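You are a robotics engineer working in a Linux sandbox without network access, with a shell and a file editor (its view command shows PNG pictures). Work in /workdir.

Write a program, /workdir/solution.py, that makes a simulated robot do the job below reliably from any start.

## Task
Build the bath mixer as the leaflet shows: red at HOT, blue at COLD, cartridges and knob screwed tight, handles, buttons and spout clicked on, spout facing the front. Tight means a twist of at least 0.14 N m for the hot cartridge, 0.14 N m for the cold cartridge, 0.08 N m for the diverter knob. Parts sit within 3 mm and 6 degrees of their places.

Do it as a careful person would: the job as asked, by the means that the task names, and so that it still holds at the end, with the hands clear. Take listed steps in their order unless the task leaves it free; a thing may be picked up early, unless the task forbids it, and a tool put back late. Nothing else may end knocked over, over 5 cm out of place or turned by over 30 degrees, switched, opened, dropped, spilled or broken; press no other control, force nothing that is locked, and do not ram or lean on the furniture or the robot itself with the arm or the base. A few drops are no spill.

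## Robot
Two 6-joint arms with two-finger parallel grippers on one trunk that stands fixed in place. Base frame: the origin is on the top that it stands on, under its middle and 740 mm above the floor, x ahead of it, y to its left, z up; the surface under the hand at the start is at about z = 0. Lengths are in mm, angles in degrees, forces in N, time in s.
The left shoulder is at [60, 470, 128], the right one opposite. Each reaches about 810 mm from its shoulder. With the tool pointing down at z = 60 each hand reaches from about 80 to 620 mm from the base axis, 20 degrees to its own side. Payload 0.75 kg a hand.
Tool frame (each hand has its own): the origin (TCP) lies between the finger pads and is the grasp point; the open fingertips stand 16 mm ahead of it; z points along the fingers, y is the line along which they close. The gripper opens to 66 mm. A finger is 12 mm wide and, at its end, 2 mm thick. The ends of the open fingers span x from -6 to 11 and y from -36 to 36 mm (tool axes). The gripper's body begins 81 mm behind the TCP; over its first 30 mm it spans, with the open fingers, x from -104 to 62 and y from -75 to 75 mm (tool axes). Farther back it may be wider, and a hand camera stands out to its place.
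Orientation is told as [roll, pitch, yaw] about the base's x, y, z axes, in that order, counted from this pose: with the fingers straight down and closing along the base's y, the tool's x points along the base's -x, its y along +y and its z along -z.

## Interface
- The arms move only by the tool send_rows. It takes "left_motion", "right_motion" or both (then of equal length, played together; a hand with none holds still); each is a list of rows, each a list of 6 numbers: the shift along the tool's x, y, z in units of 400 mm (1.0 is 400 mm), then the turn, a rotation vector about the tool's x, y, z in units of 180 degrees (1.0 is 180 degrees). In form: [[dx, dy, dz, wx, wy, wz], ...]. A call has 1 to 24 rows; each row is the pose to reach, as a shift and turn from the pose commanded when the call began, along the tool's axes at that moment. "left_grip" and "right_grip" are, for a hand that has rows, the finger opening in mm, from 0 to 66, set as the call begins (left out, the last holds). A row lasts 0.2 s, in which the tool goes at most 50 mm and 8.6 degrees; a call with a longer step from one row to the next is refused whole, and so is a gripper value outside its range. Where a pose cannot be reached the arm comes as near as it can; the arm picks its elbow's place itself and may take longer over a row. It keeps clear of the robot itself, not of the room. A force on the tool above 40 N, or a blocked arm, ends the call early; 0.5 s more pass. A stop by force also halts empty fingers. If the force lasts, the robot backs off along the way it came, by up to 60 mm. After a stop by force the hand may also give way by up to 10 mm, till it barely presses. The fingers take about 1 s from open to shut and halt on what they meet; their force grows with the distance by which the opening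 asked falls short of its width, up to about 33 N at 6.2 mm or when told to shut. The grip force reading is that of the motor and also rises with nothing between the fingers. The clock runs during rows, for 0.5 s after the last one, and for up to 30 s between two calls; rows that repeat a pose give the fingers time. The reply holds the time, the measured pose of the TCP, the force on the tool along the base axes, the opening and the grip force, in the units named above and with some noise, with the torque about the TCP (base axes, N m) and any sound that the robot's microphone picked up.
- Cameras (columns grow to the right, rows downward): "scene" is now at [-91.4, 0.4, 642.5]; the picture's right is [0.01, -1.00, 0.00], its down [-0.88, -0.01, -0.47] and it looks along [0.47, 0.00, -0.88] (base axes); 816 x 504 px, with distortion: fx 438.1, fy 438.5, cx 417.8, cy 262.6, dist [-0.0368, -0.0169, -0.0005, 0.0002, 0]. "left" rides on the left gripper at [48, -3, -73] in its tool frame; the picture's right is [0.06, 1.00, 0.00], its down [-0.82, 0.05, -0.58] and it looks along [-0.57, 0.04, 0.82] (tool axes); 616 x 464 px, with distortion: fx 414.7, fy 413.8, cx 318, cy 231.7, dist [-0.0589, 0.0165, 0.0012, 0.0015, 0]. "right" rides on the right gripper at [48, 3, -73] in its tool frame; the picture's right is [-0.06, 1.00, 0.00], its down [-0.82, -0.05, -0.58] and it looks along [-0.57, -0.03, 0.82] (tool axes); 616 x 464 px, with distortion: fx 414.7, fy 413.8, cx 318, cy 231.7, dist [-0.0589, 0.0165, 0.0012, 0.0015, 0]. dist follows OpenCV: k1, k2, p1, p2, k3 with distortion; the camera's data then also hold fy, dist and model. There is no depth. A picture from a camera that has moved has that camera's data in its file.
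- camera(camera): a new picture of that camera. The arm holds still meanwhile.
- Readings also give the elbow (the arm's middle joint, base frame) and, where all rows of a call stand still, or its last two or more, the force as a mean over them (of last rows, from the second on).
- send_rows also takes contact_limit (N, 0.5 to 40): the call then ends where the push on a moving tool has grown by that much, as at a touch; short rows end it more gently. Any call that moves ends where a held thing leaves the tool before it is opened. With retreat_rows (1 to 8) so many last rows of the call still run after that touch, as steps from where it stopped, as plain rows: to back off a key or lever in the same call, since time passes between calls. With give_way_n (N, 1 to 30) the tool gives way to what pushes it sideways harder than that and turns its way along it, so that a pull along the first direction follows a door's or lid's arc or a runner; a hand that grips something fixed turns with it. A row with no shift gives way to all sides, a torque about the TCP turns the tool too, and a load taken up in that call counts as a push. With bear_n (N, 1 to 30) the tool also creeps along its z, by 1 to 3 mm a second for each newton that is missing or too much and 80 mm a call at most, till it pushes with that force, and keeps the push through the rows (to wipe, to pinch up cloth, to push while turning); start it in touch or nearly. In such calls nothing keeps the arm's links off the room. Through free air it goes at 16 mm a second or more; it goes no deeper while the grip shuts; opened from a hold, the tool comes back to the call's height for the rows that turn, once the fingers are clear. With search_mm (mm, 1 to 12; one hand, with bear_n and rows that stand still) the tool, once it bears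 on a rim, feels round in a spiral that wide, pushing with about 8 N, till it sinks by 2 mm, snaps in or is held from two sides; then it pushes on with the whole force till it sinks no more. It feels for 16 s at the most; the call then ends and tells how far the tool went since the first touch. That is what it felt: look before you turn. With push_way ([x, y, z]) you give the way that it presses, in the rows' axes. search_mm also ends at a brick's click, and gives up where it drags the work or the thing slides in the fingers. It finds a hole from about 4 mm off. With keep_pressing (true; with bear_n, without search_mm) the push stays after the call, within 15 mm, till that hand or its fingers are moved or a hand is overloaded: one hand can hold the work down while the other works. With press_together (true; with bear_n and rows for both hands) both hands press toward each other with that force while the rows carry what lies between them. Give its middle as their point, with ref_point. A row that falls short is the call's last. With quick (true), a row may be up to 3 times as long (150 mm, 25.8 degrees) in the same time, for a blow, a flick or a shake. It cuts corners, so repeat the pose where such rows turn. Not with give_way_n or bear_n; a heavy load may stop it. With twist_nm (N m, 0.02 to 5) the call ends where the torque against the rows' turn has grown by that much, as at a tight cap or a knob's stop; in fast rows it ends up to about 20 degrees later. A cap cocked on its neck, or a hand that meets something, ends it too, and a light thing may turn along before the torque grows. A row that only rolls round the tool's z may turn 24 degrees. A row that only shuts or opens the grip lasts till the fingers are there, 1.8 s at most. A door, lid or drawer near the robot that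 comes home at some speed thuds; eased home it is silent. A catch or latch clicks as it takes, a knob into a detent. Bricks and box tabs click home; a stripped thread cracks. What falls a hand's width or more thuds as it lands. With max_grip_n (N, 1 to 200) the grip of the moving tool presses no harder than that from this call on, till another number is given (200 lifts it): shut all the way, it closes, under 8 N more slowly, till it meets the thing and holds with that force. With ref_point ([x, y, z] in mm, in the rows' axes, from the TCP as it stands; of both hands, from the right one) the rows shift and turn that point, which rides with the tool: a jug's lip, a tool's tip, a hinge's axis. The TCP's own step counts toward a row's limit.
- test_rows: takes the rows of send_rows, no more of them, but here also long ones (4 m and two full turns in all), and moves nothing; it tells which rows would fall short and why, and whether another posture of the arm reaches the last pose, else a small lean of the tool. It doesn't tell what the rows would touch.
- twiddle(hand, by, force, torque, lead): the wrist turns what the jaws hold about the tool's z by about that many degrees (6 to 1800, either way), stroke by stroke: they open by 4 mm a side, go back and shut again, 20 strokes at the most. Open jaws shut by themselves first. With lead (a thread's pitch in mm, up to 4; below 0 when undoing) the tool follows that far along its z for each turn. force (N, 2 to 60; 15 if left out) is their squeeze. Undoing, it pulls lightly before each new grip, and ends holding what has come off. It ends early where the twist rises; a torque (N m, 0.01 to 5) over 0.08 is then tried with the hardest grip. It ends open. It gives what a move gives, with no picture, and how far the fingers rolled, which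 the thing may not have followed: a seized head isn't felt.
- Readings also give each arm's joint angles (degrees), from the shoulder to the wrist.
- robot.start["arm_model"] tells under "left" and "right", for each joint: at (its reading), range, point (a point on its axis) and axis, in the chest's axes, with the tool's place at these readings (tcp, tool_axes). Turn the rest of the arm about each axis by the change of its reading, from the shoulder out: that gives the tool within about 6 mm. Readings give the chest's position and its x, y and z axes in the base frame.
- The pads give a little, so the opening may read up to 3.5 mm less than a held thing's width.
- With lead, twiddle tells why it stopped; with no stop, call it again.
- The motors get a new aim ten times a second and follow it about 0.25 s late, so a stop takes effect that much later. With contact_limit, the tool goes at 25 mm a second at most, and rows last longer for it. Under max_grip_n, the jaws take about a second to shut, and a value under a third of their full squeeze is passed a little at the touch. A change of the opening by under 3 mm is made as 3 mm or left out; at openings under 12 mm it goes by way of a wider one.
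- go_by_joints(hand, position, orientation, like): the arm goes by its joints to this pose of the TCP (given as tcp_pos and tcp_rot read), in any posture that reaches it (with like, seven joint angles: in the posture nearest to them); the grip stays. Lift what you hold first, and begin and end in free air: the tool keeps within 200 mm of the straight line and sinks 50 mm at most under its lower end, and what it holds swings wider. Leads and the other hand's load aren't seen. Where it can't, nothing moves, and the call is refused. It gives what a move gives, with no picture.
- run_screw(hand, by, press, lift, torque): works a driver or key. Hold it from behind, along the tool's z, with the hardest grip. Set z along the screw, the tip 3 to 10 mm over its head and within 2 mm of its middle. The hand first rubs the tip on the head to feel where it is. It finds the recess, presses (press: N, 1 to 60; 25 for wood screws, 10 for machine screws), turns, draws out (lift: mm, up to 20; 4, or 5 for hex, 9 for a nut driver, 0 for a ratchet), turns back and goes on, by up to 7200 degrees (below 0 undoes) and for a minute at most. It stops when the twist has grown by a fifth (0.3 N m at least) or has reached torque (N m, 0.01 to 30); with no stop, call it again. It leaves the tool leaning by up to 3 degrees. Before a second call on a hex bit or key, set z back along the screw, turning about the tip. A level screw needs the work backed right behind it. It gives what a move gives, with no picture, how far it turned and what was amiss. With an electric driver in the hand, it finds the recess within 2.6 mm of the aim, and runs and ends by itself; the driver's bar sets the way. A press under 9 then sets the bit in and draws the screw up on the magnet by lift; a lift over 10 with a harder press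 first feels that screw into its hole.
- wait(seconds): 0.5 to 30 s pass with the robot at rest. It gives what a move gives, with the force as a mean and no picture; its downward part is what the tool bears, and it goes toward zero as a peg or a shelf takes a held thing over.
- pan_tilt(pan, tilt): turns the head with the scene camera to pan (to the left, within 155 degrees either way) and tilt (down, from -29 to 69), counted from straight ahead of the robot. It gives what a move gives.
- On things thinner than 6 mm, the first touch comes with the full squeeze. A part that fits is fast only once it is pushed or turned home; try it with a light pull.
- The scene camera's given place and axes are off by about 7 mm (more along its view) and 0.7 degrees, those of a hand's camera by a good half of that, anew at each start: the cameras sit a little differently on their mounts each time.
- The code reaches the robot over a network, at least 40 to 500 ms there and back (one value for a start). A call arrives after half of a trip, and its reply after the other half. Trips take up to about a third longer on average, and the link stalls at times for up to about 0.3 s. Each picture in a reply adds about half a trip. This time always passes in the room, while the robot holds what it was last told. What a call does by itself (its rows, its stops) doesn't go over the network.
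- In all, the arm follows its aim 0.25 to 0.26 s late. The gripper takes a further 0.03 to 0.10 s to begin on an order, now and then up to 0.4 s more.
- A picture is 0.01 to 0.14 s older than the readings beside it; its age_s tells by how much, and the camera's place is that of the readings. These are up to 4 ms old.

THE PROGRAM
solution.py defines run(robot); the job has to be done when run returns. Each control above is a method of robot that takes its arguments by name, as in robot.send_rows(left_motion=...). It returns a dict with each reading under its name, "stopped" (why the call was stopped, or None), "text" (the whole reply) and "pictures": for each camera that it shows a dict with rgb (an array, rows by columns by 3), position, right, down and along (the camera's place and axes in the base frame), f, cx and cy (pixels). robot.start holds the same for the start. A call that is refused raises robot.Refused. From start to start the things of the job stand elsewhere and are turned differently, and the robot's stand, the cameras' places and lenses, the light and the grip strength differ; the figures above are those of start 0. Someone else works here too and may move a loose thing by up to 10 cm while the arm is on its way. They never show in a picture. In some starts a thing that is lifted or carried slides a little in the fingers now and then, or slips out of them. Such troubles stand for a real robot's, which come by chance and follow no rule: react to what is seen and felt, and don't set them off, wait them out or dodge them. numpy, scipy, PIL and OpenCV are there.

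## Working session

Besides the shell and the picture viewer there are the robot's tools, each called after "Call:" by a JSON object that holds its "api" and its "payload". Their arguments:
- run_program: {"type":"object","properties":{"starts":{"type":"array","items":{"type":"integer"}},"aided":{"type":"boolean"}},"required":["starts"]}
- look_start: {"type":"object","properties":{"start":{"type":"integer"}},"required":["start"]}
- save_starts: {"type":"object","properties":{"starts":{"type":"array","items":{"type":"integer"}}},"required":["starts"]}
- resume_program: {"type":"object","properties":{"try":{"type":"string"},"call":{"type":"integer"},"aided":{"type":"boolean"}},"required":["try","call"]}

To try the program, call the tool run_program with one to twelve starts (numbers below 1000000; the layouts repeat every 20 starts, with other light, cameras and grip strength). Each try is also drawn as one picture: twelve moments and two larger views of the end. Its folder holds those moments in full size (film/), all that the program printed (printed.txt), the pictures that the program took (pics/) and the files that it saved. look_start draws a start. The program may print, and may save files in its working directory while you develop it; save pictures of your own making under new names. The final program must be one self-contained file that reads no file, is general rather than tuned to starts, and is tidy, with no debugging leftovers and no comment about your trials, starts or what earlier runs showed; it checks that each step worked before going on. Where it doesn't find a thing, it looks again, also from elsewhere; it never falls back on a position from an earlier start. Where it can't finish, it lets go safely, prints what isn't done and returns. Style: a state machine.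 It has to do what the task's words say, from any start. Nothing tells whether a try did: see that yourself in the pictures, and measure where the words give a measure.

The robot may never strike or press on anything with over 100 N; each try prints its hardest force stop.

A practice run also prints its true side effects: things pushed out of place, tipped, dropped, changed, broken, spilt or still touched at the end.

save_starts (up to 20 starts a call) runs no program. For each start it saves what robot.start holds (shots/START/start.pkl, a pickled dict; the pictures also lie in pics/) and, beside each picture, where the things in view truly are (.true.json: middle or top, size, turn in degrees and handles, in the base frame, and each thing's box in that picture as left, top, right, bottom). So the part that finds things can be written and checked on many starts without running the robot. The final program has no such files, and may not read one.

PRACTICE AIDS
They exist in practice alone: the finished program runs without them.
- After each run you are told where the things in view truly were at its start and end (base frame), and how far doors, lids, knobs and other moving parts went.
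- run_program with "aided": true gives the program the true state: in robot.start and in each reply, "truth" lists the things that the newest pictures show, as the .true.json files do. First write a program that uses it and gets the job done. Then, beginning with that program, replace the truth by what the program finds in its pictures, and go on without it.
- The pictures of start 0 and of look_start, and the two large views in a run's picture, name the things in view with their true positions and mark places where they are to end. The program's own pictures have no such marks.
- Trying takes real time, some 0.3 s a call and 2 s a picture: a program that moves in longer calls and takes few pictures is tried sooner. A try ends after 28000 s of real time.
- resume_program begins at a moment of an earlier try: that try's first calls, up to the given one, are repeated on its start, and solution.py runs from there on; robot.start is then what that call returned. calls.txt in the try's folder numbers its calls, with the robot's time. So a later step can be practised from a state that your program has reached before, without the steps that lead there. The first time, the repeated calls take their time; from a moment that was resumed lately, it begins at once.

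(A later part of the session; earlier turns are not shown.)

```bash
cd /workdir/dev; cat src/30_body.py src/35_parts.py src/36_finding.py
```

```text
# ---------------------------------------------------------------- the mixer body
# Its frame lies on the table under the middle of the plate, with x to the back and y to HOT.

PLATE = Box(Pose([0, 0, 11]), (72.5, 150, 11))
PLATE_TOP, PORT_TOP = 22.0, 78.0
PORTS = {"hot": (-12.5, 90.0), "hub": (-12.5, 0.0), "cold": (-12.5, -90.0)}
DIVERTER, DIVERTER_TOP, STUD_TOP = (42.5, 0.0), 69.0, 83.0
BODY_SOLIDS = [Rod.post(20.9, 22, PORT_TOP, *at) for at in PORTS.values()] + [
    Rod([-12.5, -90, 44], [-12.5, 90, 44], 13), Rod([-12.5, 0, 46], [42.5, 0, 46], 9),
    Rod.post(12, 30, DIVERTER_TOP, *DIVERTER)]


def label_corners(side):
    return np.array([[-66.5, 68 * side, 22.2], [-48.5, 68 * side, 22.2],
                     [-48.5, 112.1 * side, 22.2], [-66.5, 112.1 * side, 22.2]])


LABELS = [Box(Pose(label_corners(side).mean(0)), (9, 22, 0.2)) for side in (1, -1)]


def body_outline(eye):
    curves = [circle(12, DIVERTER_TOP, 24, *DIVERTER),
              flanks(Rod.post(2.9, 71, STUD_TOP - 1, *DIVERTER), eye, 4)]
    for name, at in PORTS.items():
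        curves += [circle(20.8, PORT_TOP, 40, *at), circle(12, PORT_TOP, 24, *at)]
        if name != "hub":
            curves += [circle(27, 25.8, 40, *at), circle(21.15, 58, 48, *at), circle(21.15, 64, 48, *at),
                       polygon(label_corners(np.sign(at[1])), 7)]
    rounding = 3.3
    for out, along, far, long, count in ((X, Y, 72.5, 150, 28), (-X, Y, 72.5, 150, 28),
                                         (Y, X, 150, 72.5, 14), (-Y, X, 150, 72.5, 14)):
        if eye @ out < far - 10:
            middle = out * (far - rounding) + Z * (22 - rounding)
            edge = flanks(Rod(middle - along * long * 1.2, middle + along * long * 1.2, rounding), eye, count)
            curves.append(edge[edge[:, :3] @ out > far - rounding])
    bores = [circle(10.5, PORT_TOP - 1.5, 24, *at) for at in PORTS.values()]
    return np.vstack([seen_past(np.vstack(curves), BODY_SOLIDS, eye)] + bores)


def fit_body(view, outline, body, doubt, screens=()):
    """Fits the body in a hand's picture; doubt is by how many degrees the hand may be off."""
    along = view.pose.R[:, 2]
    spread = np.linspace(-doubt, doubt, 2 * int(doubt / 2) + 1) if doubt >= 2 else [0]
    guesses = [body.turned(rotation(spin * along), view.eye).shifted(3 * depth * along)
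               for spin in spread for depth in spread]
    fits = [refine(view, outline, guess, 3 * doubt, doubt, screens, (7, 5, 3, 2), body, view.eye)
            for guess in search(view, outline, guesses, 10 + 14 * doubt, screens, 2.0, 2)]
    best = max(fits, key=lambda fit: fit.support, default=Fit(body))
    return refine(view, outline, best.pose, 10 * doubt, 3 * doubt, screens, (2,), body)


def find_body(view, outline):
    """Finds the body in the head's picture, from a red patch that has a plate and a blue label beside it."""
    hot = label_corners(1).mean(0)
    cold = line(*label_corners(-1).reshape(2, 2, 3).mean(1), 5)[:, :3]
    plate = np.array([[x, y, 22] for x in (-35, 30, 60) for y in (-135, -45, 45, 135)])
    around = np.array([[x, y, 0] for x in (-92, 110) for y in (-130, -60, 60, 130)]
                      + [[x, y, 0] for x in (-50, 50) for y in (-175, 175)])
    guesses = [Pose.upright(patch, yaw) @ Pose(-hot)
               for patch in view.on_level(view.patches("red"), hot[2]) for yaw in range(0, 360, 3)]
    signs = ((-1, "blue", cold), (1, "table", plate), (-1, "table", around))
    guesses.sort(key=lambda guess: sum(sign * np.sum(view.match(paint, guess(points))) / len(points)
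                                       for sign, paint, points in signs))
    fits = [refine(view, outline, guess, (30, 30, 7), (0.5, 0.5, 5), view.screens, (4, 3, 2, 1.5))
            for guess in search(view, outline, guesses[:16], 16, view.screens, keep=3)]
    return max(fits, key=lambda fit: fit.support * fit.count, default=Fit(Pose()))
# ---------------------------------------------------------------- the loose things
# A thing's frame lies at the foot of its axis, with z up as it is mounted.

RED, BLUE = 1, -1


@dataclass(eq=False)
class Shape:
    """What a thing looks like and how it is held."""
    name: str
    height: float
    solids: list
    edges: list                 # curves that are fixed on it
    rounds: list                # rods, with their end radius, whose flanks show
    paints: dict                # for each of its paints, points that have it
    marked: np.ndarray = None   # points that are red or blue
    period: float = 0.0         # turned by this angle it looks the same; 0 if it is round
    width: float = 0.0          # between the jaws
    tips: float = 0.0           # how high on it the fingertips are
    seat: float = 3.4           # where along the tool's x its axis lies
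    jaws: float = 0.0           # the tool's yaw on it, give or take the period
    crown: tuple = ()           # the opening and the height at which fingertips can push it down
    fallen: tuple = ()          # rotation vectors that tip it into the other ways in which it can lie

    def outline(self, eye):
        edges = np.vstack(self.edges)
        curves = [flanks(rod, eye, max(2, int(rod.length / 4)), end_r) for rod, end_r in self.rounds]
        across = np.abs(edges[:, 3:] @ unit(eye - self.middle)) < 0.92
        return seen_past(np.vstack([edges[across], *curves]), self.solids, eye)

    def at(self, pose):
        return [solid.at(pose) for solid in self.solids]

    @cached_property
    def hull(self):
        return np.vstack([solid.skin() for solid in self.solids])

    @cached_property
    def span(self):
        return float(np.ptp(self.hull, axis=0).max())

    @cached_property
    def middle(self):
        return (self.hull.min(0) + self.hull.max(0)) / 2

    def resting(self, R, level=0.0):
        """Its pose, with its middle over the origin, when it lies on that level with these axes."""
        return Pose(Z * (level - (self.hull @ R.T)[:, 2].min()) - R @ self.middle * [1, 1, 0], R)


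def spokes(points):
    return [(Rod(a * [0.42, 0.42, 1], a, 3.6), 5.25) for a in points]


def bend(x, z, r, start):
    a = np.radians(start + np.linspace(0, 90, 5))
    return np.c_[x + r * np.cos(a), 0 * a, z + r * np.sin(a)]


def slab(name, length, width, height, posts=(), holes=()):
    """A wooden block."""
    top = np.array([[1, 1, 0], [-1, 1, 0], [-1, -1, 0], [1, -1, 0]]) * [length / 2, width / 2, 0] + height * Z
    solid = Box(Pose(height / 2 * Z), (length / 2 - 0.8, width / 2 - 0.8, height / 2 - 0.8))
    margins = [[x, y, height] for x in np.linspace(-0.42, 0.42, 7) * length for y in (-0.36 * width, 0.36 * width)]
    edges = [polygon(top, 14), polygon(top * [1, 1, 0], 10)] + list(holes)
    edges += [circle(post.r, post.b[2], 12, *post.b[:2]) for post in posts]
    return Shape(name, height, [solid, *posts], edges, [(post, None) for post in posts],
                 {"wood": np.array(margins)}, period=360 if posts else 180)


SEAT = Shape("valve seat", 12, [Rod.post(9.65, 0, 12)],
             [circle(9.75, 12, 32), circle(9.75, 0.4, 32), circle(4.9, 12, 16), circle(4.9, 0, 16)],
             [(Rod.post(9.75, 0, 12), None)],
             {"black": corners(8, 6, 8)}, width=19.5, tips=6, fallen=(90 * Y,))
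SHROUD = Shape("shroud", 28, [Rod.post(20.4, 0, 28)],
               [circle(20.7, 28, 48), circle(5.1, 28, 20), circle(21, 0.5, 24), circle(21, 22.1, 24),
                circle(15, 0, 32)], [(Rod.post(21, 0, 28), None)],
               {"chrome": np.vstack([corners(8, 11, 28), corners(12, 17, 28), corners(4, 4, 14), corners(4, 4, 21)])},
               width=42, tips=12, crown=(22, 28), fallen=(90 * Y, 180 * Y))
COLLAR = Shape("collar", 11, [Rod(a, a + 11 * Z, 4.2) for a in corners(20, 15, 0)],
               [circle(19.3, 10.5, 48), circle(19.5, 0.3, 32), circle(12.1, 11, 24), circle(10.6, 9.5, 24),
                circle(10.5, 0, 24)], [],
               {"brass": corners(12, 15.5, 9)}, width=39, tips=4, fallen=(90 * Y, 180 * Y))
KNOB = Shape("diverter knob", 29, [Rod.post(13.2, 14.5, 26.5), Rod.post(10.9, 26.5, 29), Rod.post(7.6, 0, 14.5)],
             [polygon(corners(12, 14, 26.5), 3, 0.2), polygon(corners(12, 14, 14.5), 3, 0.2),
              polygon(corners(12, 11.5, 29), 2, 0.3), circle(7.8, 0, 24), circle(3.5, 0, 12)],
             [(Rod.post(7.8, 0, 14.5), None), (Rod.post(13.8, 14.5, 26.5), None)],
             {"white": np.vstack([corners(4, 3, 26), corners(8, 9, 26)]), "chrome": corners(8, 7, 20)},
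             period=30, width=27, tips=17, seat=0, jaws=15, fallen=(66 * Y, 90 * rotation(15 * Z) @ Y, 180 * Y))
CARTRIDGE = Shape("cartridge", 58,
                  [Rod.post(11.9, 17, 31), Rod.post(3.9, 31, 57), Rod.post(13.1, 12, 17), Rod.post(9.7, 0, 12)],
                  [polygon(corners(6, 13.85, 31, 30), 7), polygon(corners(6, 13.85, 17.1, 30), 4),
                   circle(13.25, 12, 32), circle(2.8, 58, 8), circle(9.8, 0.5, 16)]
                  + [line(a, a + 14 * Z, 2, 0.3) for a in corners(6, 13.85, 17, 30)],
                  [(Rod.post(4, 31, 56), None), (Rod.post(9.8, 0, 12), None)],
                  {"brass": np.vstack([corners(8, 8, 27), [[0, 0, 38], [0, 0, 48]]])}, corners(24, 13.3, 14),
                  period=60, width=24, tips=21, seat=0, jaws=30, fallen=(95 * X, 95 * Y))
HANDLE = Shape("handle", 27,
               [Rod.post(10.8, 0, 27)] + [Rod(s.a, s.b * [1.1, 1.1, 1], 3.6) for s, _ in spokes(corners(4, 26, 19.6))],
               [circle(10.9, 27, 40), circle(5.5, 27, 20), circle(11.5, 1.3, 24), circle(11.5, 8, 24),
                circle(4.6, 0, 20)]
               + [line(a - b, a + b, 3, 0) for a, b in zip(corners(4, 28.6, 20.5), corners(4, 1.3, 0, 90))],
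               spokes(corners(4, 26, 19.6)),
               {"chrome": np.vstack([corners(4, r, 22) for r in (15, 19, 23)] + [corners(4, 8.3, 27, 45)])},
               corners(24, 11.5, 4.5), period=90, width=22, tips=12, seat=3.9, jaws=45, crown=(13, 27),
               fallen=(44 * Y, 58 * unit(X + Y), 180 * Y))
BUTTON = Shape("button", 17, [Rod.post(10, 7, 16), Rod.post(3.9, 0, 7)],
               [circle(10.5, 15.5, 32), circle(9, 17, 16), circle(10.5, 7, 32), circle(4, 0, 20)],
               [(Rod.post(10.5, 7, 15.5), None), (Rod.post(4, 0, 7), None)],
               {"coloured": np.vstack([corners(3, 2, 14), corners(6, 6, 14)])}, corners(6, 5, 14),
               width=21, tips=9, crown=(6, 17), fallen=(47 * Y, 90 * Y, 180 * Y))

PIPE = np.vstack([[0, 0, 34.5], bend(-26.3, 70.7, 26.6, 0), bend(-70.8, 82.8, 14.4, 90), [-85, 0, 67]])
SPOUT = Shape("spout", 108,
              [Rod(a, b, 10.3) for a, b in zip(PIPE, PIPE[1:])] + [Rod.post(14.5, 22, 30.5), Rod.post(9.4, 0, 35)],
              [circle(15, 22, 32), circle(15, 30.5, 32), circle(11.2, 34.6, 24), circle(11, 67, 24, -85),
               circle(10.1, 6.2, 24), circle(10.1, 8.8, 24)],
              [(Rod(a, b, 11), None) for a, b in zip(PIPE, PIPE[1:])] + [(Rod.post(9.8, 2, 22), None)],
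              {"chrome": np.vstack([PIPE[1:9], line(*PIPE[0:2], 4)[:, :3], line(*PIPE[5:7], 4)[:, :3]]),
               "brass": np.vstack([corners(3, 3, z) for z in (2, 12, 16)])},
              period=360, width=22, tips=40, jaws=180, crown=(24, 33), fallen=(92 * X, -92 * X))

CARTRIDGE_BLOCK = slab("cartridge block", 200, 60, 18)
SPOUT_BLOCK = slab("spout block", 130, 70, 27, [Rod.post(9, 27, 72, -46)], [circle(10.5, 27, 32, 42)])
NESTS = {CARTRIDGE_BLOCK: {CARTRIDGE: 6, BUTTON: 11}, SPOUT_BLOCK: {SPOUT: 5}}     # how high parts stand in them
SPOUT_NEST = Pose([42, 0, 5])
STOCK = {CARTRIDGE_BLOCK: 1, SPOUT_BLOCK: 1, SPOUT: 1, CARTRIDGE: 2, BUTTON: 2, COLLAR: 1, KNOB: 1,
         SEAT: 2, SHROUD: 2, HANDLE: 2}


@dataclass(eq=False)
class Thing:
    shape: Shape
    pose: Pose
    score: float = 0.0          # how well it matched the picture, from 0 to 1
    support: float = 0.0        # the share of its outline that lay on edges
    redness: float = 0.0        # above 0 if it looks marked red, below if blue
    colour: int = 0             # RED or BLUE once a hand camera has seen the mark
    moves: int = 0              # how often it has been set down on the way
    doubts: int = 0             # how often the last look before the grip has not shown it

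    def note_colour(self, redness):
        self.redness = redness
        if abs(redness) > 0.1:
            self.colour = RED if redness > 0 else BLUE

    @property
    def fallen(self):
        return self.pose.tilt > 20

    @property
    def evidence(self):
        return self.support + min(abs(self.redness), 0.3) / 2

    @property
    def merit(self):
        return self.score + self.evidence

    @property
    def solids(self):
        return self.shape.at(self.pose)

    @property
    def middle(self):
        return self.pose(self.shape.middle)
# ---------------------------------------------------------------- finding things in a picture

def judged(view, shape, fit, screens=()):
    """The thing that a fit stands for, scored by its edges and by those paints that can be seen."""
    matches = [view.match(paint, seen_past(fit.pose(points), screens, view.eye))
               for paint, points in shape.paints.items()]
    shares = [match.mean() for match in matches if len(match) > 2]
    shown = min(1.0, fit.count / len(outline_at(view, shape.outline, fit.pose)) / 0.55)
    thing = Thing(shape, fit.pose, shown * fit.support * float(np.mean(shares or [0])), shown * fit.support)
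    if shape.marked is not None:
        marks = fit.pose(shape.marked)
        thing.redness = float(np.sum(view.match("red", marks) - view.match("blue", marks))) / len(marks)
    return thing


def fit_thing(view, shape, guesses, reach, screens=(), shift=(6, 6, 2), turn=(0.7, 0.7, 8), level=True, keep=3):
    """The best fit of a thing within reach, in mm, of the guessed poses."""
    pixels = max(reach * view.scale(guesses[0].p), 3)
    level = level and unit(view.eye - guesses[0].p)[2] > 0.45
    fits = [refine(view, shape.outline, guess, shift, turn, screens, (4, 3, 2))
            for guess in search(view, shape.outline, guesses, pixels, screens, keep=keep, level=level)]
    return max((judged(view, shape, fit, screens) for fit in fits), default=Thing(shape, guesses[0]),
               key=lambda thing: thing.merit)


def guesses_at(view, shape, lie, level, point, pixel):
    """The poses at every yaw in which a shape rests on a level in that lie, with a point of it at a pixel."""
    scale = view.scale(view.on_level(pixel, level)[0])
    step = min(15, 350 / np.linalg.norm(shape.hull - point, axis=1).max() / max(1, 0.6 * scale))
    poses = [shape.resting(rotation(yaw * Z) @ lie, level)
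             for yaw in np.arange(0, (shape.period if abs(lie[2, 2]) > 0.99 else 360) or 1, step)]
    return [pose.shifted(view.on_level(pixel, pose(point)[2])[0] - pose(point)) for pose in poses]


def spot(view, shape, paint, lies, levels, screens, most=10):
    """Fits of a shape wherever one of its paints shows.

    lies are the axes that it may have, apart from its yaw. levels gives, for points, the level
    that it would rest on there, or nan where it cannot be.
    """
    core, size = shape.paints[paint].mean(0), np.ptp(shape.paints[paint], axis=0).max() / 2
    pixels = view.peaks(paint, 0.55 * min(size, 25) * view.scale(view.on_level(view.centre, 0)[0]))
    points = view.on_level(pixels, shape.resting(lies[0])(core)[2])
    seeds = np.c_[points + levels(points)[:, None] * Z, pixels, levels(points)]
    seeds = seen_past(seeds[np.isfinite(seeds[:, 5])], screens, view.eye)
    found = []
    while len(seeds) and len(found) < most:
        guesses = [guess for lie in lies for guess in guesses_at(view, shape, lie, seeds[0, 5], core, seeds[0, 3:5])]
        found.append(fit_thing(view, shape, guesses, 5 + 0.6 * size, screens))
        if view.extent(paint, seeds[0, 3:5]) > 2.5 * shape.span * view.scale(seeds[0, :3]):
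            found[-1].score /= 2        # likely the corner of something large of the same paint
        seeds = seeds[np.linalg.norm(seeds[:, :3] - seeds[0, :3], axis=1) > 6 + size / 2]
    return found


# The leaflet's frame lies at the middle of its lower edge; it leans back on a stand.
BOARD = Box(Pose(R=rotation(30 * Y)) @ Pose([2, 0, 151.5]), (2, 213, 151.5))
STAND = Box(Pose([146, 0, 80]), (53, 210, 80))


def find_leaflet(view):
    """Finds the leaflet by its lower edge: white above it, the table in front and beside it."""
    board = np.array([[0.5 * z, y, z] for z in (5, 14) for y in np.linspace(-200, 200, 9)]
                     + [[0.5 * z, y, z] for z in (30, 50) for y in (-200, 200)])
    around = np.array([[x, y, 0] for x in (-8, -20) for y in np.linspace(-200, 200, 9)]
                      + [[x, y, 0] for x in (0, -10) for y in (-225, 225)])
    places = np.mgrid[300:800:6, -500:500:8, 0:1].reshape(3, -1).T
    best = 0.6, None
    for yaw in range(-30, 31, 3):
        score = sum(view.sample(paint, places[:, None] + Pose.upright([0, 0, 0], yaw)(points)).mean(1)
                    for paint, points in (("white", board), ("table", around))) / 2
        if score.max() > best[0]:
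            best = score.max(), Pose.upright(places[score.argmax()], yaw)
    if best[1] is None:
        return None
    rim = polygon(BOARD.pose(np.array([[-1, 1, -1], [-1, -1, -1], [-1, -1, 1], [-1, 1, 1]]) * BOARD.half), 20, 0.03)
    return refine(view, lambda eye: rim, best[1], (15, 15, 2), (0.3, 0.3, 4), view.screens, (12, 8, 5, 3, 2)).pose
```

```bash
cd /workdir/dev; cat src/50_table.py src/55_steps.py
```

```text
# ---------------------------------------------------------------- what is known of the table

TOP = Box(Pose([300, 0, -50]), (1000, 1000, 50))
POLE = [Rod.post(50, 0, 60), Rod([0, 0, 0], [-130, 0, 620], 36)]
SHOULDER = [Rod.post(105, 0, 22), Rod.post(64, 0, 85), Rod.post(52, 0, 165)]
LEAST_SCORE, CLEAR_SCORE = 0.3, 0.41


class Table:
    """The body with what is mounted on it, the loose things, and what stands in the way."""

    def __init__(self, arms):
        self.place_robot(arms)
        self.leaflet = []
        self.body = Pose()
        self.mounted = {}           # by step, with poses in the body's frame
        self.loose = []
        self.carried = []
        self.refuted = []           # sightings that a closer look did not bear out
        self.spilt = False          # a part has fallen; it may lie anywhere and any way up
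        self.wary = False           # only a clear sighting of it counts

    def place_robot(self, arms):
        shifts = [arm.base(arm.errors)(arm.chain.shoulder) - arm.chain.shoulder for arm in arms]
        self.fixtures = [solid.at(Pose(np.mean(shifts, axis=0) * [1, 1, 0])) for solid in POLE]
        for arm, shift in zip(arms, shifts):
            self.fixtures += [solid.at(Pose((arm.chain.shoulder + shift) * [1, 1, 0])) for solid in SHOULDER]

    def note_spill(self):
        self.spilt = self.wary = True

    def assembly(self):
        solids = [PLATE] + BODY_SOLIDS + [solid for thing in self.mounted.values() for solid in thing.solids]
        return [solid.at(self.body) for solid in solids]

    def labels(self):
        return [label.at(self.body) for label in LABELS]

    def assembly_outline(self, eye):
        things = list(self.mounted.values())
        curves = [seen_past(body_outline(eye), [solid for thing in things for solid in thing.solids], eye)]
        for thing in things:
            others = BODY_SOLIDS + [solid for other in things if other is not thing for solid in other.solids]
            curves.append(seen_past(placed(thing.shape.outline(thing.pose.inv()(eye)), thing.pose), others, eye))
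        return np.vstack(curves)

    def solids(self, without=None):
        return ([TOP] + self.fixtures + self.leaflet + self.assembly()
                + [solid for thing in self.loose if thing is not without for solid in thing.solids])

    def note_leaflet(self, view):
        if leaflet := find_leaflet(view):
            self.leaflet = [BOARD.at(leaflet), STAND.at(leaflet)]

    def all_of(self, *shapes):
        return [thing for thing in self.loose if thing.shape in shapes]

    def drop(self, thing):
        self.loose = [other for other in self.loose if other is not thing]

    def missing(self, shape):
        known = self.loose + self.carried + list(self.mounted.values())
        return STOCK[shape] - sum(thing.shape is shape for thing in known)

    def levels(self, shape, points, fallen):
        """The level that a shape would rest on at these points; nan where it cannot be."""
        points = points * [1, 1, 0] + 5 * Z
        inside = np.abs(points[:, :2] - [330, 0]) < [390, 680 if self.spilt else 600]
        levels = np.where(inside.all(1), 0.0, np.nan)
        for solid in self.fixtures + self.leaflet:
            levels[solid.distance(points) < 2] = np.nan
        levels[PLATE.at(self.body).distance(points) < 0] = PLATE_TOP if self.spilt else np.nan
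        for block in self.all_of(*NESTS):
            top = block.shape.height if self.spilt else np.nan
            levels[block.solids[0].distance(points) < 0] = top if fallen else NESTS[block.shape].get(shape, top)
        return levels

    def sight(self, view, shape, fallen=False):
        """All that might be a thing of this shape in the picture."""
        screens = self.fixtures + self.leaflet + self.assembly() + view.screens
        if shape not in NESTS:
            screens = screens + [block.solids[0] for block in self.all_of(*NESTS)]
        if shape is SPOUT and not fallen:
            nests = [block.pose @ Pose.upright([0, 0, 0], end) @ SPOUT_NEST
                     for block in self.all_of(SPOUT_BLOCK) for end in (0, 180)]
            return [fit_thing(view, shape, [nest], 14, screens, turn=(1, 1, 4)) for nest in nests]
        lies = [rotation(vector) for vector in shape.fallen] if fallen else [np.eye(3)]
        rest = view.without(self.leaflet + self.assembly()[1:] + self.labels() + [
            solid for thing in self.loose if thing.shape not in NESTS for solid in thing.solids])
        return [thing for paint in shape.paints if lies
                for thing in spot(rest, shape, paint, lies, lambda at: self.levels(shape, at, fallen), screens)]

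    def admit(self, sighted):
        """Takes the best of the sighted things into the stock, as far as they are missing."""
        for thing in sorted(sighted, key=lambda thing: -thing.score):
            others = self.assembly()[1:] + [solid for other in self.loose for solid in other.solids
                                            if thing.fallen or thing.shape not in NESTS.get(other.shape, ())]
            least = CLEAR_SCORE if self.wary and thing.shape not in (SPOUT, *NESTS) else LEAST_SCORE
            known = any(old.shape is thing.shape and norm(old.middle - thing.middle) < 12
                        for old in self.refuted + self.loose)
            if (thing.score > least and self.missing(thing.shape) > 0 and not known
                    and np.all(gaps(thing.pose(thing.shape.hull), others) > -4)):
                self.loose.append(thing)

    def survey(self, view, shapes=tuple(STOCK)):
        """Adds the missing things that the picture shows: blocks first, upright before fallen."""
        parts = [shape for shape in shapes if shape not in NESTS]
        rounds = [(parts, [False, True])] if self.spilt else [(parts, [False]), (parts, [True])]
        for kinds, ways in [(NESTS, [False])] + rounds:
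            self.admit([thing for shape in kinds if self.missing(shape) > 0
                        for fallen in ways for thing in self.sight(view, shape, fallen)])

    def confirm(self, view):
        """Forgets the things whose places the picture shows to be empty."""
        for thing in list(self.loose):
            screens = self.solids(thing)[1:] + view.screens
            whole = outline_at(view, thing.shape.outline, thing.pose)
            shown = view.shows(view.project(seen_past(whole, screens, view.eye)[:, :3]))
            if shown.sum() > 0.7 * len(whole) and fit_thing(view, thing.shape, [thing.pose], 8, screens).score < 0.2:
                self.drop(thing)

    def nest_of(self, spout):
        """The block that the spout stands in, if any; that tells at which end the block has its hole."""
        for block in self.all_of(SPOUT_BLOCK):
            for pose in (block.pose, block.pose @ Pose.upright([0, 0, 0], 180)):
                if norm(pose(SPOUT_NEST.p) - spout.pose.p) < 25 and not spout.fallen:
                    block.pose = pose
                    return block
        return None

    def likeliest_lie(self, view, seen, middle, reach, screens):
        """The thing as it was seen or, if that fits clearly better, lying another way."""
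        shape, fits = seen.shape, []
        for tip in (0 * Y, *shape.fallen) if shape.fallen else ():
            level = self.levels(shape, middle[None], norm(tip) > 0)[0]
            if np.isfinite(level):
                guesses = guesses_at(view, shape, rotation(tip), level, shape.middle, view.project(middle))
                fits.append(fit_thing(view, shape, guesses, reach, screens, (6, 6, 3), (2, 2, 8), keep=5))
        #D dev('lies', seen.pose.tilt, seen.merit, *['%.0f:%.2f' % (fit.pose.tilt, fit.merit) for fit in fits])
        return max([seen, *fits], key=lambda fit: fit.merit + 0.12 * (fit is seen))

    def update(self, view, thing, reach, least=0.4):
        """Finds a thing within reach of its place in a hand's picture. Tells whether it is there."""
        shape, pose = thing.shape, thing.pose
        span = 4 if reach < 10 else 10 if shape.period in (0, 90, 180, 360) else shape.period / 2
        count = round(span / min(8, 300 / shape.span)) if shape.period or thing.fallen else 0
        turns = [rotation(k * span / max(count, 1) * Z) for k in range(-count, count + 1)]
        block = self.nest_of(thing) if shape is SPOUT else None
        if block and self.update(view, block, reach + 6, 0.3):
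            # The block shows better where the spout stands than the spout itself, which may lean in it.
            foot = Pose.upright(block.pose(SPOUT_NEST.p), pose.yaw)
            guesses, reach, slack = [foot.turned(turn, foot.p) for turn in turns], 2, ((0.7, 0.7, 0.5), (2, 2, 6))
        else:
            guesses = [pose.turned(turn, thing.middle).shifted(up * Z) for turn in turns for up in (-3, 0, 3)]
            slack = ((6, 6, 3),)
        nested = NESTS.get(shape, ())
        screens = self.leaflet + self.assembly() + view.screens + [
            solid for other in self.loose if other is not thing and other.shape not in nested for solid in other.solids]
        seen = fit_thing(view, shape, guesses, reach, screens, *slack, keep=5)
        #D dev('seen', seen.pose.p - pose.p, wrap(seen.pose.yaw - pose.yaw), seen.support, seen.score, seen.redness)
        if reach > 10 and not block:
            seen = self.likeliest_lie(view.without(self.labels()), seen, thing.middle, reach, screens)
        if seen.support < least or reach > 10 and seen.merit < 1.5 * least:
            return False
        thing.pose = Pose.upright(seen.pose.p, seen.pose.yaw) if not seen.fallen and not block else seen.pose
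        thing.note_colour(seen.redness)
        for block in self.all_of(*NESTS) if thing.fallen else ():
            if gaps(thing.pose(shape.hull), block.solids).min() < 35:
                self.update(view, block, min(reach, 12), 0.3)
        return True
# ---------------------------------------------------------------- the steps of the leaflet

@dataclass(eq=False)
class Step:
    """One part to mount. The heights are those of the part's foot."""
    name: str
    shape: Shape
    at: tuple               # its axis in the body's frame
    over: float             # the highest thing that it has to pass over
    entry: float            # here it meets its hole or its stem
    rest: float             # this far the hand lowers it without force
    home: float             # here it ends
    colour: int = 0
    twist: float = 0.0      # screwed this tight, in N m; well over what is asked, as the reading is rough
    pitch: float = 0.0      # of its thread
    clicks: bool = False


def pair(shape, *heights, marked=False, **fastening):
    return [Step(f"{port} {shape.name}", shape, PORTS[port], *heights, colour * marked, **fastening)
            for port, colour in (("hot", RED), ("cold", BLUE))]


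LEAFLET = (pair(SEAT, 78, 78, 72.5, 53)
           + pair(CARTRIDGE, 78, 78, 72, 66, marked=True, twist=0.25, pitch=2)
           + pair(SHROUD, 124, 99, 79, 78)
           + [Step("diverter knob", KNOB, DIVERTER, 83, 83, 75.5, 69.5, twist=0.13, pitch=1)]
           + pair(HANDLE, 124, 124, 110, 108.3, marked=True, clicks=True)
           + pair(BUTTON, 135.5, 135.5, 130, 128.5, marked=True, clicks=True)
           + [Step("collar", COLLAR, PORTS["hub"], 78, 78, 78, 78),
              Step("spout", SPOUT, PORTS["hub"], 89, 89, 68.5, 66, clicks=True)])

# A spout that lies on its side is first stood up in its block; this step is in the block's frame.
NESTING = Step("spout into its block", SPOUT, tuple(SPOUT_NEST.p[:2]), 27, 27, 6, 5)
```

```bash
cd /workdir/dev; sed -n 1,340p src/70_job.py
```

```text
# ---------------------------------------------------------------- the job

class State(Enum):
    SURVEY = auto()         # find the body and the leaflet with the head camera
    CALIBRATE = auto()      # learn each arm's errors from pictures of the body
    SEARCH = auto()         # find the loose things with the head camera
    SCOUT = auto()          # look for a missing part with the hand cameras
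    CHOOSE = auto()         # take the next step of the leaflet, a part and a plan for it
    APPROACH = auto()       # go over the part and find it with the hand camera
    DRAG = auto()           # draw it away from what leaves the fingers no room
    GRASP = auto()
    CARRY = auto()
    SET_DOWN = auto()       # stand it on the table for the other arm or another grip
    NEST = auto()           # stand the spout in its block
    INSERT = auto()
    SCREW = auto()
    TIGHTEN = auto()
    PRESS = auto()          # press it home in the grip
    PUSH = auto()           # press it home with the fingertips
    RELEASE = auto()
    CHECK = auto()          # see that the part is home
    FINISH = auto()
    END = auto()


class Trouble(Exception):
    """Something did not work; the state tells where to go on."""

    def __init__(self, what, state):
        super().__init__(what)
        self.state = state


HEAD_VIEWS = ((0, 58), (25, 55), (-25, 55), (0, 45), (55, 62), (-55, 62), (0, 69))
MOST_TROUBLES = 40          # in one step
DRAG_GRIP = 10              # N
RUN_GRIP = 15               # N; in a quick stroke the jaws slip on a part before its thread can come to harm
TIGHT_GRIP = 24             # N
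MOST_PUSH = 32              # N
PROBES = np.array([[0, 0, 0], [2.5, 0, 0], [-2.5, 0, 0], [0, 2.2, 0], [0, -2.2, 0], [4.5, 0, 0], [-4.5, 0, 0]])


class Job:
    def __init__(self, robot):
        self.robot = robot
        self.arms = [Arm(robot, "left"), Arm(robot, "right")]
        self.table = Table(self.arms)
        self.planner = Planner(self.table, self.arms)
        self.steps = LEAFLET
        self.plan = None
        self.held = None            # the pose of the thing in the hand, in the tool's frame
        self.fast = False           # this step's part is screwed tight or has clicked
        self.placed = False         # it has been let go on the body and is not checked yet
        self.seat = 0.0             # the height at which the part that is being screwed in should get tight
        self.frictions = []         # the twists of its free strokes
        self.parked = set()
        self.troubles = 0
        self.misses = 0             # how often this step's part has not gone in

    def run(self, state=State.SURVEY):
        while state is not State.END:
            #D state = dev_state(self, state)
            try:
                state = getattr(self, state.name.lower())()
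            except (Trouble, self.robot.Refused) as trouble:
                print(f"{self.step.name if self.step else 'end'}: {trouble}")
                self.troubles += 1
                state = getattr(trouble, "state", State.SEARCH)
                if self.troubles > MOST_TROUBLES:
                    state = State.FINISH if self.troubles < MOST_TROUBLES + 4 else State.END
        undone = [step.name for step in self.steps if step not in self.table.mounted]
        print("Not done: " + ", ".join(undone) if undone else "The mixer is built.")

    @property
    def step(self):
        return next((step for step in self.steps if step not in self.table.mounted), None)

    @property
    def arm(self):
        return self.plan.arm

    @property
    def thing(self):
        return self.plan.thing

    def candidates(self):
        """The loose parts that may do for this step, the likeliest first."""
        step = self.step
        side = self.table.body.R[:, 1] * np.sign(step.at[1])
        things = [thing for thing in self.table.all_of(step.shape) if thing.colour != -step.colour or not step.colour]
        return sorted(things, key=lambda thing: (-abs(thing.colour), -thing.moves, -thing.redness * step.colour,
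                                                 -thing.pose.p @ side))

    # ---- getting about

    def travel(self, arm, goal):
        """Takes an arm to a pose, after the other one has made way."""
        for other in self.arms:
            if other is not arm:
                self.park(other)
        self.parked.discard(arm)
        self.go(arm, goal)

    def go(self, arm, goal):
        carrying = self.held is not None and arm is self.arm
        load = self.held(self.thing.shape.hull) if carrying else None
        solids = self.table.solids() + [solid for other in self.arms if other is not arm for solid in other.solids()]
        legs = route(arm, goal, solids, load)
        if legs is None:
            arm.move(aloft(arm, arm.tool, min(arm.tool.p[2] + 40, 260)))
            raise Trouble("no free way for the arm", State.SEARCH)
        for leg in legs:
            if not arm.follow(leg, 32 if carrying else 44):
                stop = arm.reply["stopped"]
                #D dev_reply(arm)
                self.feel_held()
                raise Trouble(f"the arm was {stop}", State.SEARCH)

    def park(self, arm):
        if arm not in self.parked:
            side = np.sign(arm.chain.shoulder[1])
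            self.go(arm, Pose(arm.chain.shoulder + [110, 190 * side, 110], rotation(60 * side * Z) @ DOWN))
            self.parked.add(arm)

    # ---- looking

    def head_views(self):
        """Pictures of the head camera from one direction after another, set right by the body in them."""
        for arm in self.arms:
            self.park(arm)
        for pan, tilt in HEAD_VIEWS:
            self.robot.pan_tilt(pan=pan, tilt=tilt)
            view = View(self.robot.camera(camera="scene")["pictures"]["scene"])
            view.screens = [solid for arm in self.arms for solid in arm.solids()]
            fit = find_body(view, self.table.assembly_outline)
            #D dev('head', fit.pose.p, fit.pose.yaw, fit.support, fit.count)
            if fit.support > 0.4:
                moved = norm((fit.pose.p - self.table.body.p)[:2]) > 14
                if moved or abs(wrap(fit.pose.yaw - self.table.body.yaw)) > 3:
                    self.table.body = Pose.upright(fit.pose.p * [1, 1, 0], fit.pose.yaw)
                view.pose = view.pose.shifted(self.table.body.p - fit.pose.p)
                yield view

    def sight_body(self, view):
        """The body as a hand's picture shows it, level, and true at the place of this step."""
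        body, outline = self.table.body, self.table.assembly_outline
        at = np.array([*self.step.at, self.step.entry])
        for doubt in (1, 3):
            fit = fit_body(view, outline, body, doubt, view.screens)
            fit = refine(view, outline, fit.pose, 3 * doubt, 0.3 * doubt, view.screens, (2,), body)
            #D dev('body', fit.pose(at) - body(at), wrap(fit.pose.yaw - body.yaw), fit.support, fit.count)
            if fit.support > 0.38 and fit.count > 40:
                seen = Pose.upright(fit.pose(at), fit.pose.yaw) @ Pose(-at)
                self.table.body = Pose(seen.p * [1, 1, 0], seen.R)
                return seen
        self.arm.move(self.arm.tool.shifted(self.clearance() * Z), 10)
        raise Trouble("the body is not where it was", State.SEARCH)

    def clearance(self):
        """How far the hand has to go up for its part to be clear of the place of this step."""
        return 0 if self.held is None else max(self.plan.step.over + HOVER - (self.arm.tool @ self.held).p[2], 0)

    def sight_held(self, margin=0.1):
        """Measures how the thing lies in the hand. Gives the picture."""
        arm, shape = self.arm, self.thing.shape
        self.feel_held()
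        view = arm.look()
        pose, view.pose = view.pose, arm.camera(arm.errors)
        screens = [solid.at(arm.tool.inv()) for solid in self.table.assembly()[1:] + [
            block.solids[0] for block in self.table.all_of(*NESTS)] if solid.distance(view.eye[None])[0] > 0]
        kept = judged(view, shape, refine(view, shape.outline, self.held, 0.3, 0.3, screens, (2,)))
        searches = (((-3, 0, 3), (-5, 0, 5), 6), ((-8, -4, 0, 4, 8), range(-24, 25, 8), 10))
        for slides, pitches, reach in (((0,), (0,), 4),) if shape is SPOUT else searches:
            guesses = [self.held.turned(rotation(pitch * Y), PAD_MIDDLE * Z).shifted(slide * Z)
                       for slide in slides for pitch in pitches]
            slack = ((2, 1, 2), (0.5, 1, 1)) if shape is SPOUT else ((3, 1, 4), (1, 3, 3))
            seen = fit_thing(view, shape, guesses, reach, screens, *slack, level=False, keep=6)
            #D dev('held', seen.pose.p - self.held.p, rotation_vector(seen.pose.R @ self.held.R.T), seen.support, kept.support, seen.score, seen.redness, arm.gap)
            if seen.evidence > max(0.4, kept.evidence + margin):
                self.held, kept = seen.pose, seen
            if kept.support > 0.55:
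                break
            margin = 0.15
        self.thing.note_colour(kept.redness)
        view.pose, view.screens = pose, shape.at(arm.tool @ self.held)
        return view

    def sight_target(self):
        """Looks at the held part and at its place. Gives the tool's pose that sets it there."""
        plan = self.plan
        yaw = plan.target.yaw - self.table.body.yaw
        body = self.sight_body(self.sight_held())
        plan.target = body @ Pose.upright([*plan.step.at, plan.step.rest], yaw)
        return plan.target @ self.held.inv()

    def inspect(self):
        """Looks at the part on the body, if need be from three sides. Gives the body, the part's home and the part."""
        arm, step, thing = self.arm, self.step, self.thing
        for turn in (0, 65, -65):
            over = backed_off(arm, thing, (thing.pose @ self.plan.grip).turned(rotation(turn * Z), thing.pose.p))
            if norm(over.p - arm.tool.p) > 20 or norm(rotation_vector(over.R @ arm.tool.R.T)) > 15:
                if turn and not arm.reaches(over):
                    continue
                self.travel(arm, over)
            view = arm.look()
            view.screens = thing.solids
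            body = self.sight_body(view)
            home = Pose.upright(body([*step.at, step.home]), thing.pose.yaw)
            seen = sight_on_body(view, step, home, self.table.assembly())
            if seen:
                break
        return body, home, seen

    # ---- handling

    def feel_held(self):
        """Raises a trouble if the thing has left the hand."""
        if self.held is None:
            return
        if self.arm.reply["stopped"]:
            self.arm.pause()
        if self.arm.gap < self.thing.shape.width - 7:
            over_place = self.plan.step is self.step and norm((self.arm.tool.p - self.plan.target.p)[:2]) < 20
            if self.arm.gap > 2 and not over_place:
                # It has fallen only a little way, and the jaws have shut on a thinner part of it.
                self.let_go(self.arm.tool @ self.held)
                self.table.drop(self.thing)
            self.held, self.table.carried = None, []
            self.table.note_spill()
            raise Trouble("the part slipped out of the hand", State.RELEASE if over_place else State.SEARCH)

    def come_over(self):
        """Brings the hand right over its grip on the thing, and looks a last time."""
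        arm, thing = self.arm, self.thing
        self.travel(arm, backed_off(arm, thing, thing.pose @ self.plan.grip))
        if not self.table.update(arm.look(), thing, 6):
            thing.doubts += 1
            if thing.doubts % 2 == 0:
                self.forget(thing)
            raise Trouble("the part is not under the hand", State.CHOOSE)

    def descend(self, thing, grip):
        """Goes down on a thing that the hand stands over. Gives by how much the hand misses the grip."""
        arm, tool = self.arm, thing.pose @ grip
        arm.settle(backed_off(arm, thing, tool), 2, 6, 2)
        arm.move(tool @ Pose(-4 * Z), 12)
        if norm(arm.tool.p - tool.p) < 12:
            arm.settle(tool)
        #D dev('at grasp', (tool.inv() @ arm.tool).p)
        miss = norm(arm.tool.p - tool.p)
        if miss >= 5 and (thing.fallen or self.troubles > 1):
            arm.barred.append(arm.joints(tool))
        return miss

    def take(self, thing, grip):
        arm, miss = self.arm, self.descend(thing, grip)
        if miss < 5:
            arm.shut()
        #D dev('grip', arm.gap, arm.reply[arm.side + '_gripper_force'])
        if miss >= 5 or not -6 < arm.gap - thing.shape.width < 5:
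            gap = arm.gap
            self.let_go(thing.pose)
            if gap < 3:
                self.forget(thing)
                self.table.note_spill()
            raise Trouble(f"no grip: the hand was {miss:.0f} mm off, the jaws {gap:.0f} mm apart", State.CHOOSE)
        self.held = arm.tool.inv() @ thing.pose
        self.held.p[1] = grip.inv().p[1]
        self.table.drop(thing)
        self.table.carried = [thing]

    def let_go(self, pose):
        """Leaves the thing at that pose and draws the hand back."""
        arm, thing = self.arm, self.thing
        arm.relax()
        arm.open(thing.shape.width + 14)
        thing.pose, self.held, self.table.carried = pose, None, []
        if thing not in self.table.loose:
            self.table.loose.append(thing)
        arm.move(backed_off(arm, thing, arm.tool), 12)

    def lower(self, tool, touch, most=9.0):
        """Lines the tool up over a pose and lowers it there; at the height touch the part may meet something."""
        self.arm.line_up(tool, touch)
        self.arm.lower(tool, touch, most)
        self.feel_held()

    def press_down(self):
        """Pushes ever harder, till the part clicks or the push is as hard as it may be."""
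        arm, axis = self.arm, self.arm.tool
        for push in range(8, 50, 4):
            if self.clicked() or arm.push > (MOST_PUSH if self.step.clicks else 12) or not arm.bear(axis, 1.5, push):
                break
            #D dev('press', push, arm.tool.p - (self.plan.target @ self.plan.grip).p, arm.reply[arm.side + '_wrist_force'], arm.gap, arm.sounds)
        self.fast = self.clicked()

    def clicked(self):
        return self.step.clicks and self.arm.sounds.rfind("snap") > self.arm.sounds.rfind("pop")

    def turn(self, angle, **options):
        """Rolls the hand and lets the target sink along the thread. Tells whether nothing stopped it."""
        arm, target, before = self.arm, self.plan.target, self.arm.q[5]
        free = arm.roll(angle, **options)
        sunk = (arm.q[5] - before) / 360 * self.step.pitch
        self.plan.target = target.shifted(-min(sunk, max(target.p[2] - self.seat, 0)) * Z)
        self.feel_held()
        return free

    def regrip(self, force):
        """Opens, rolls back to other flats of the part that is being screwed in, and grips again."""
        arm, period, tool = self.arm, self.step.shape.period, self.plan.target @ self.plan.grip
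        roll = arm.q[5] - period * ((arm.q[5] + 165) // period)
        arm.open(self.step.shape.width + 13)
        arm.roll(roll - arm.q[5])
        axis = tool(PAD_MIDDLE * Z)
        tool = arm.actual(np.r_[arm.joints(tool)[:5], roll])
        arm.settle(tool.shifted(axis - tool(PAD_MIDDLE * Z)), 1.2, 2.0, 4)
        arm.shut(force)

    # ---- the states

    def survey(self):
        for view in self.head_views():
            self.table.note_leaflet(view)
            return State.CALIBRATE
        raise Trouble("the mixer body is not in sight", State.SURVEY)

    def calibrate(self):
        body = self.table.body
        for arm in self.arms:
            arm.sightings = []
            out = (body.p - arm.chain.shoulder) * [1, 1, 0]
            radius = min(norm(out) - 70, 460)
            for back, height, turn, doubt in ((0, 200, 0, 5), (120, 170, 15, 2)):
                place = arm.chain.shoulder * [1, 1, 0] + unit(out) * (radius - back) + height * Z
                self.travel(arm, Pose(place, rotation((heading(out) + turn) * Z) @ DOWN))
                fit = fit_body(arm.look(), self.table.assembly_outline, body, doubt)
                #D dev('calibrate', fit.pose.p - body.p, fit.support, fit.count)
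                if fit.support < 0.45:
                    raise Trouble("the hand camera does not find the body", State.SURVEY)
```

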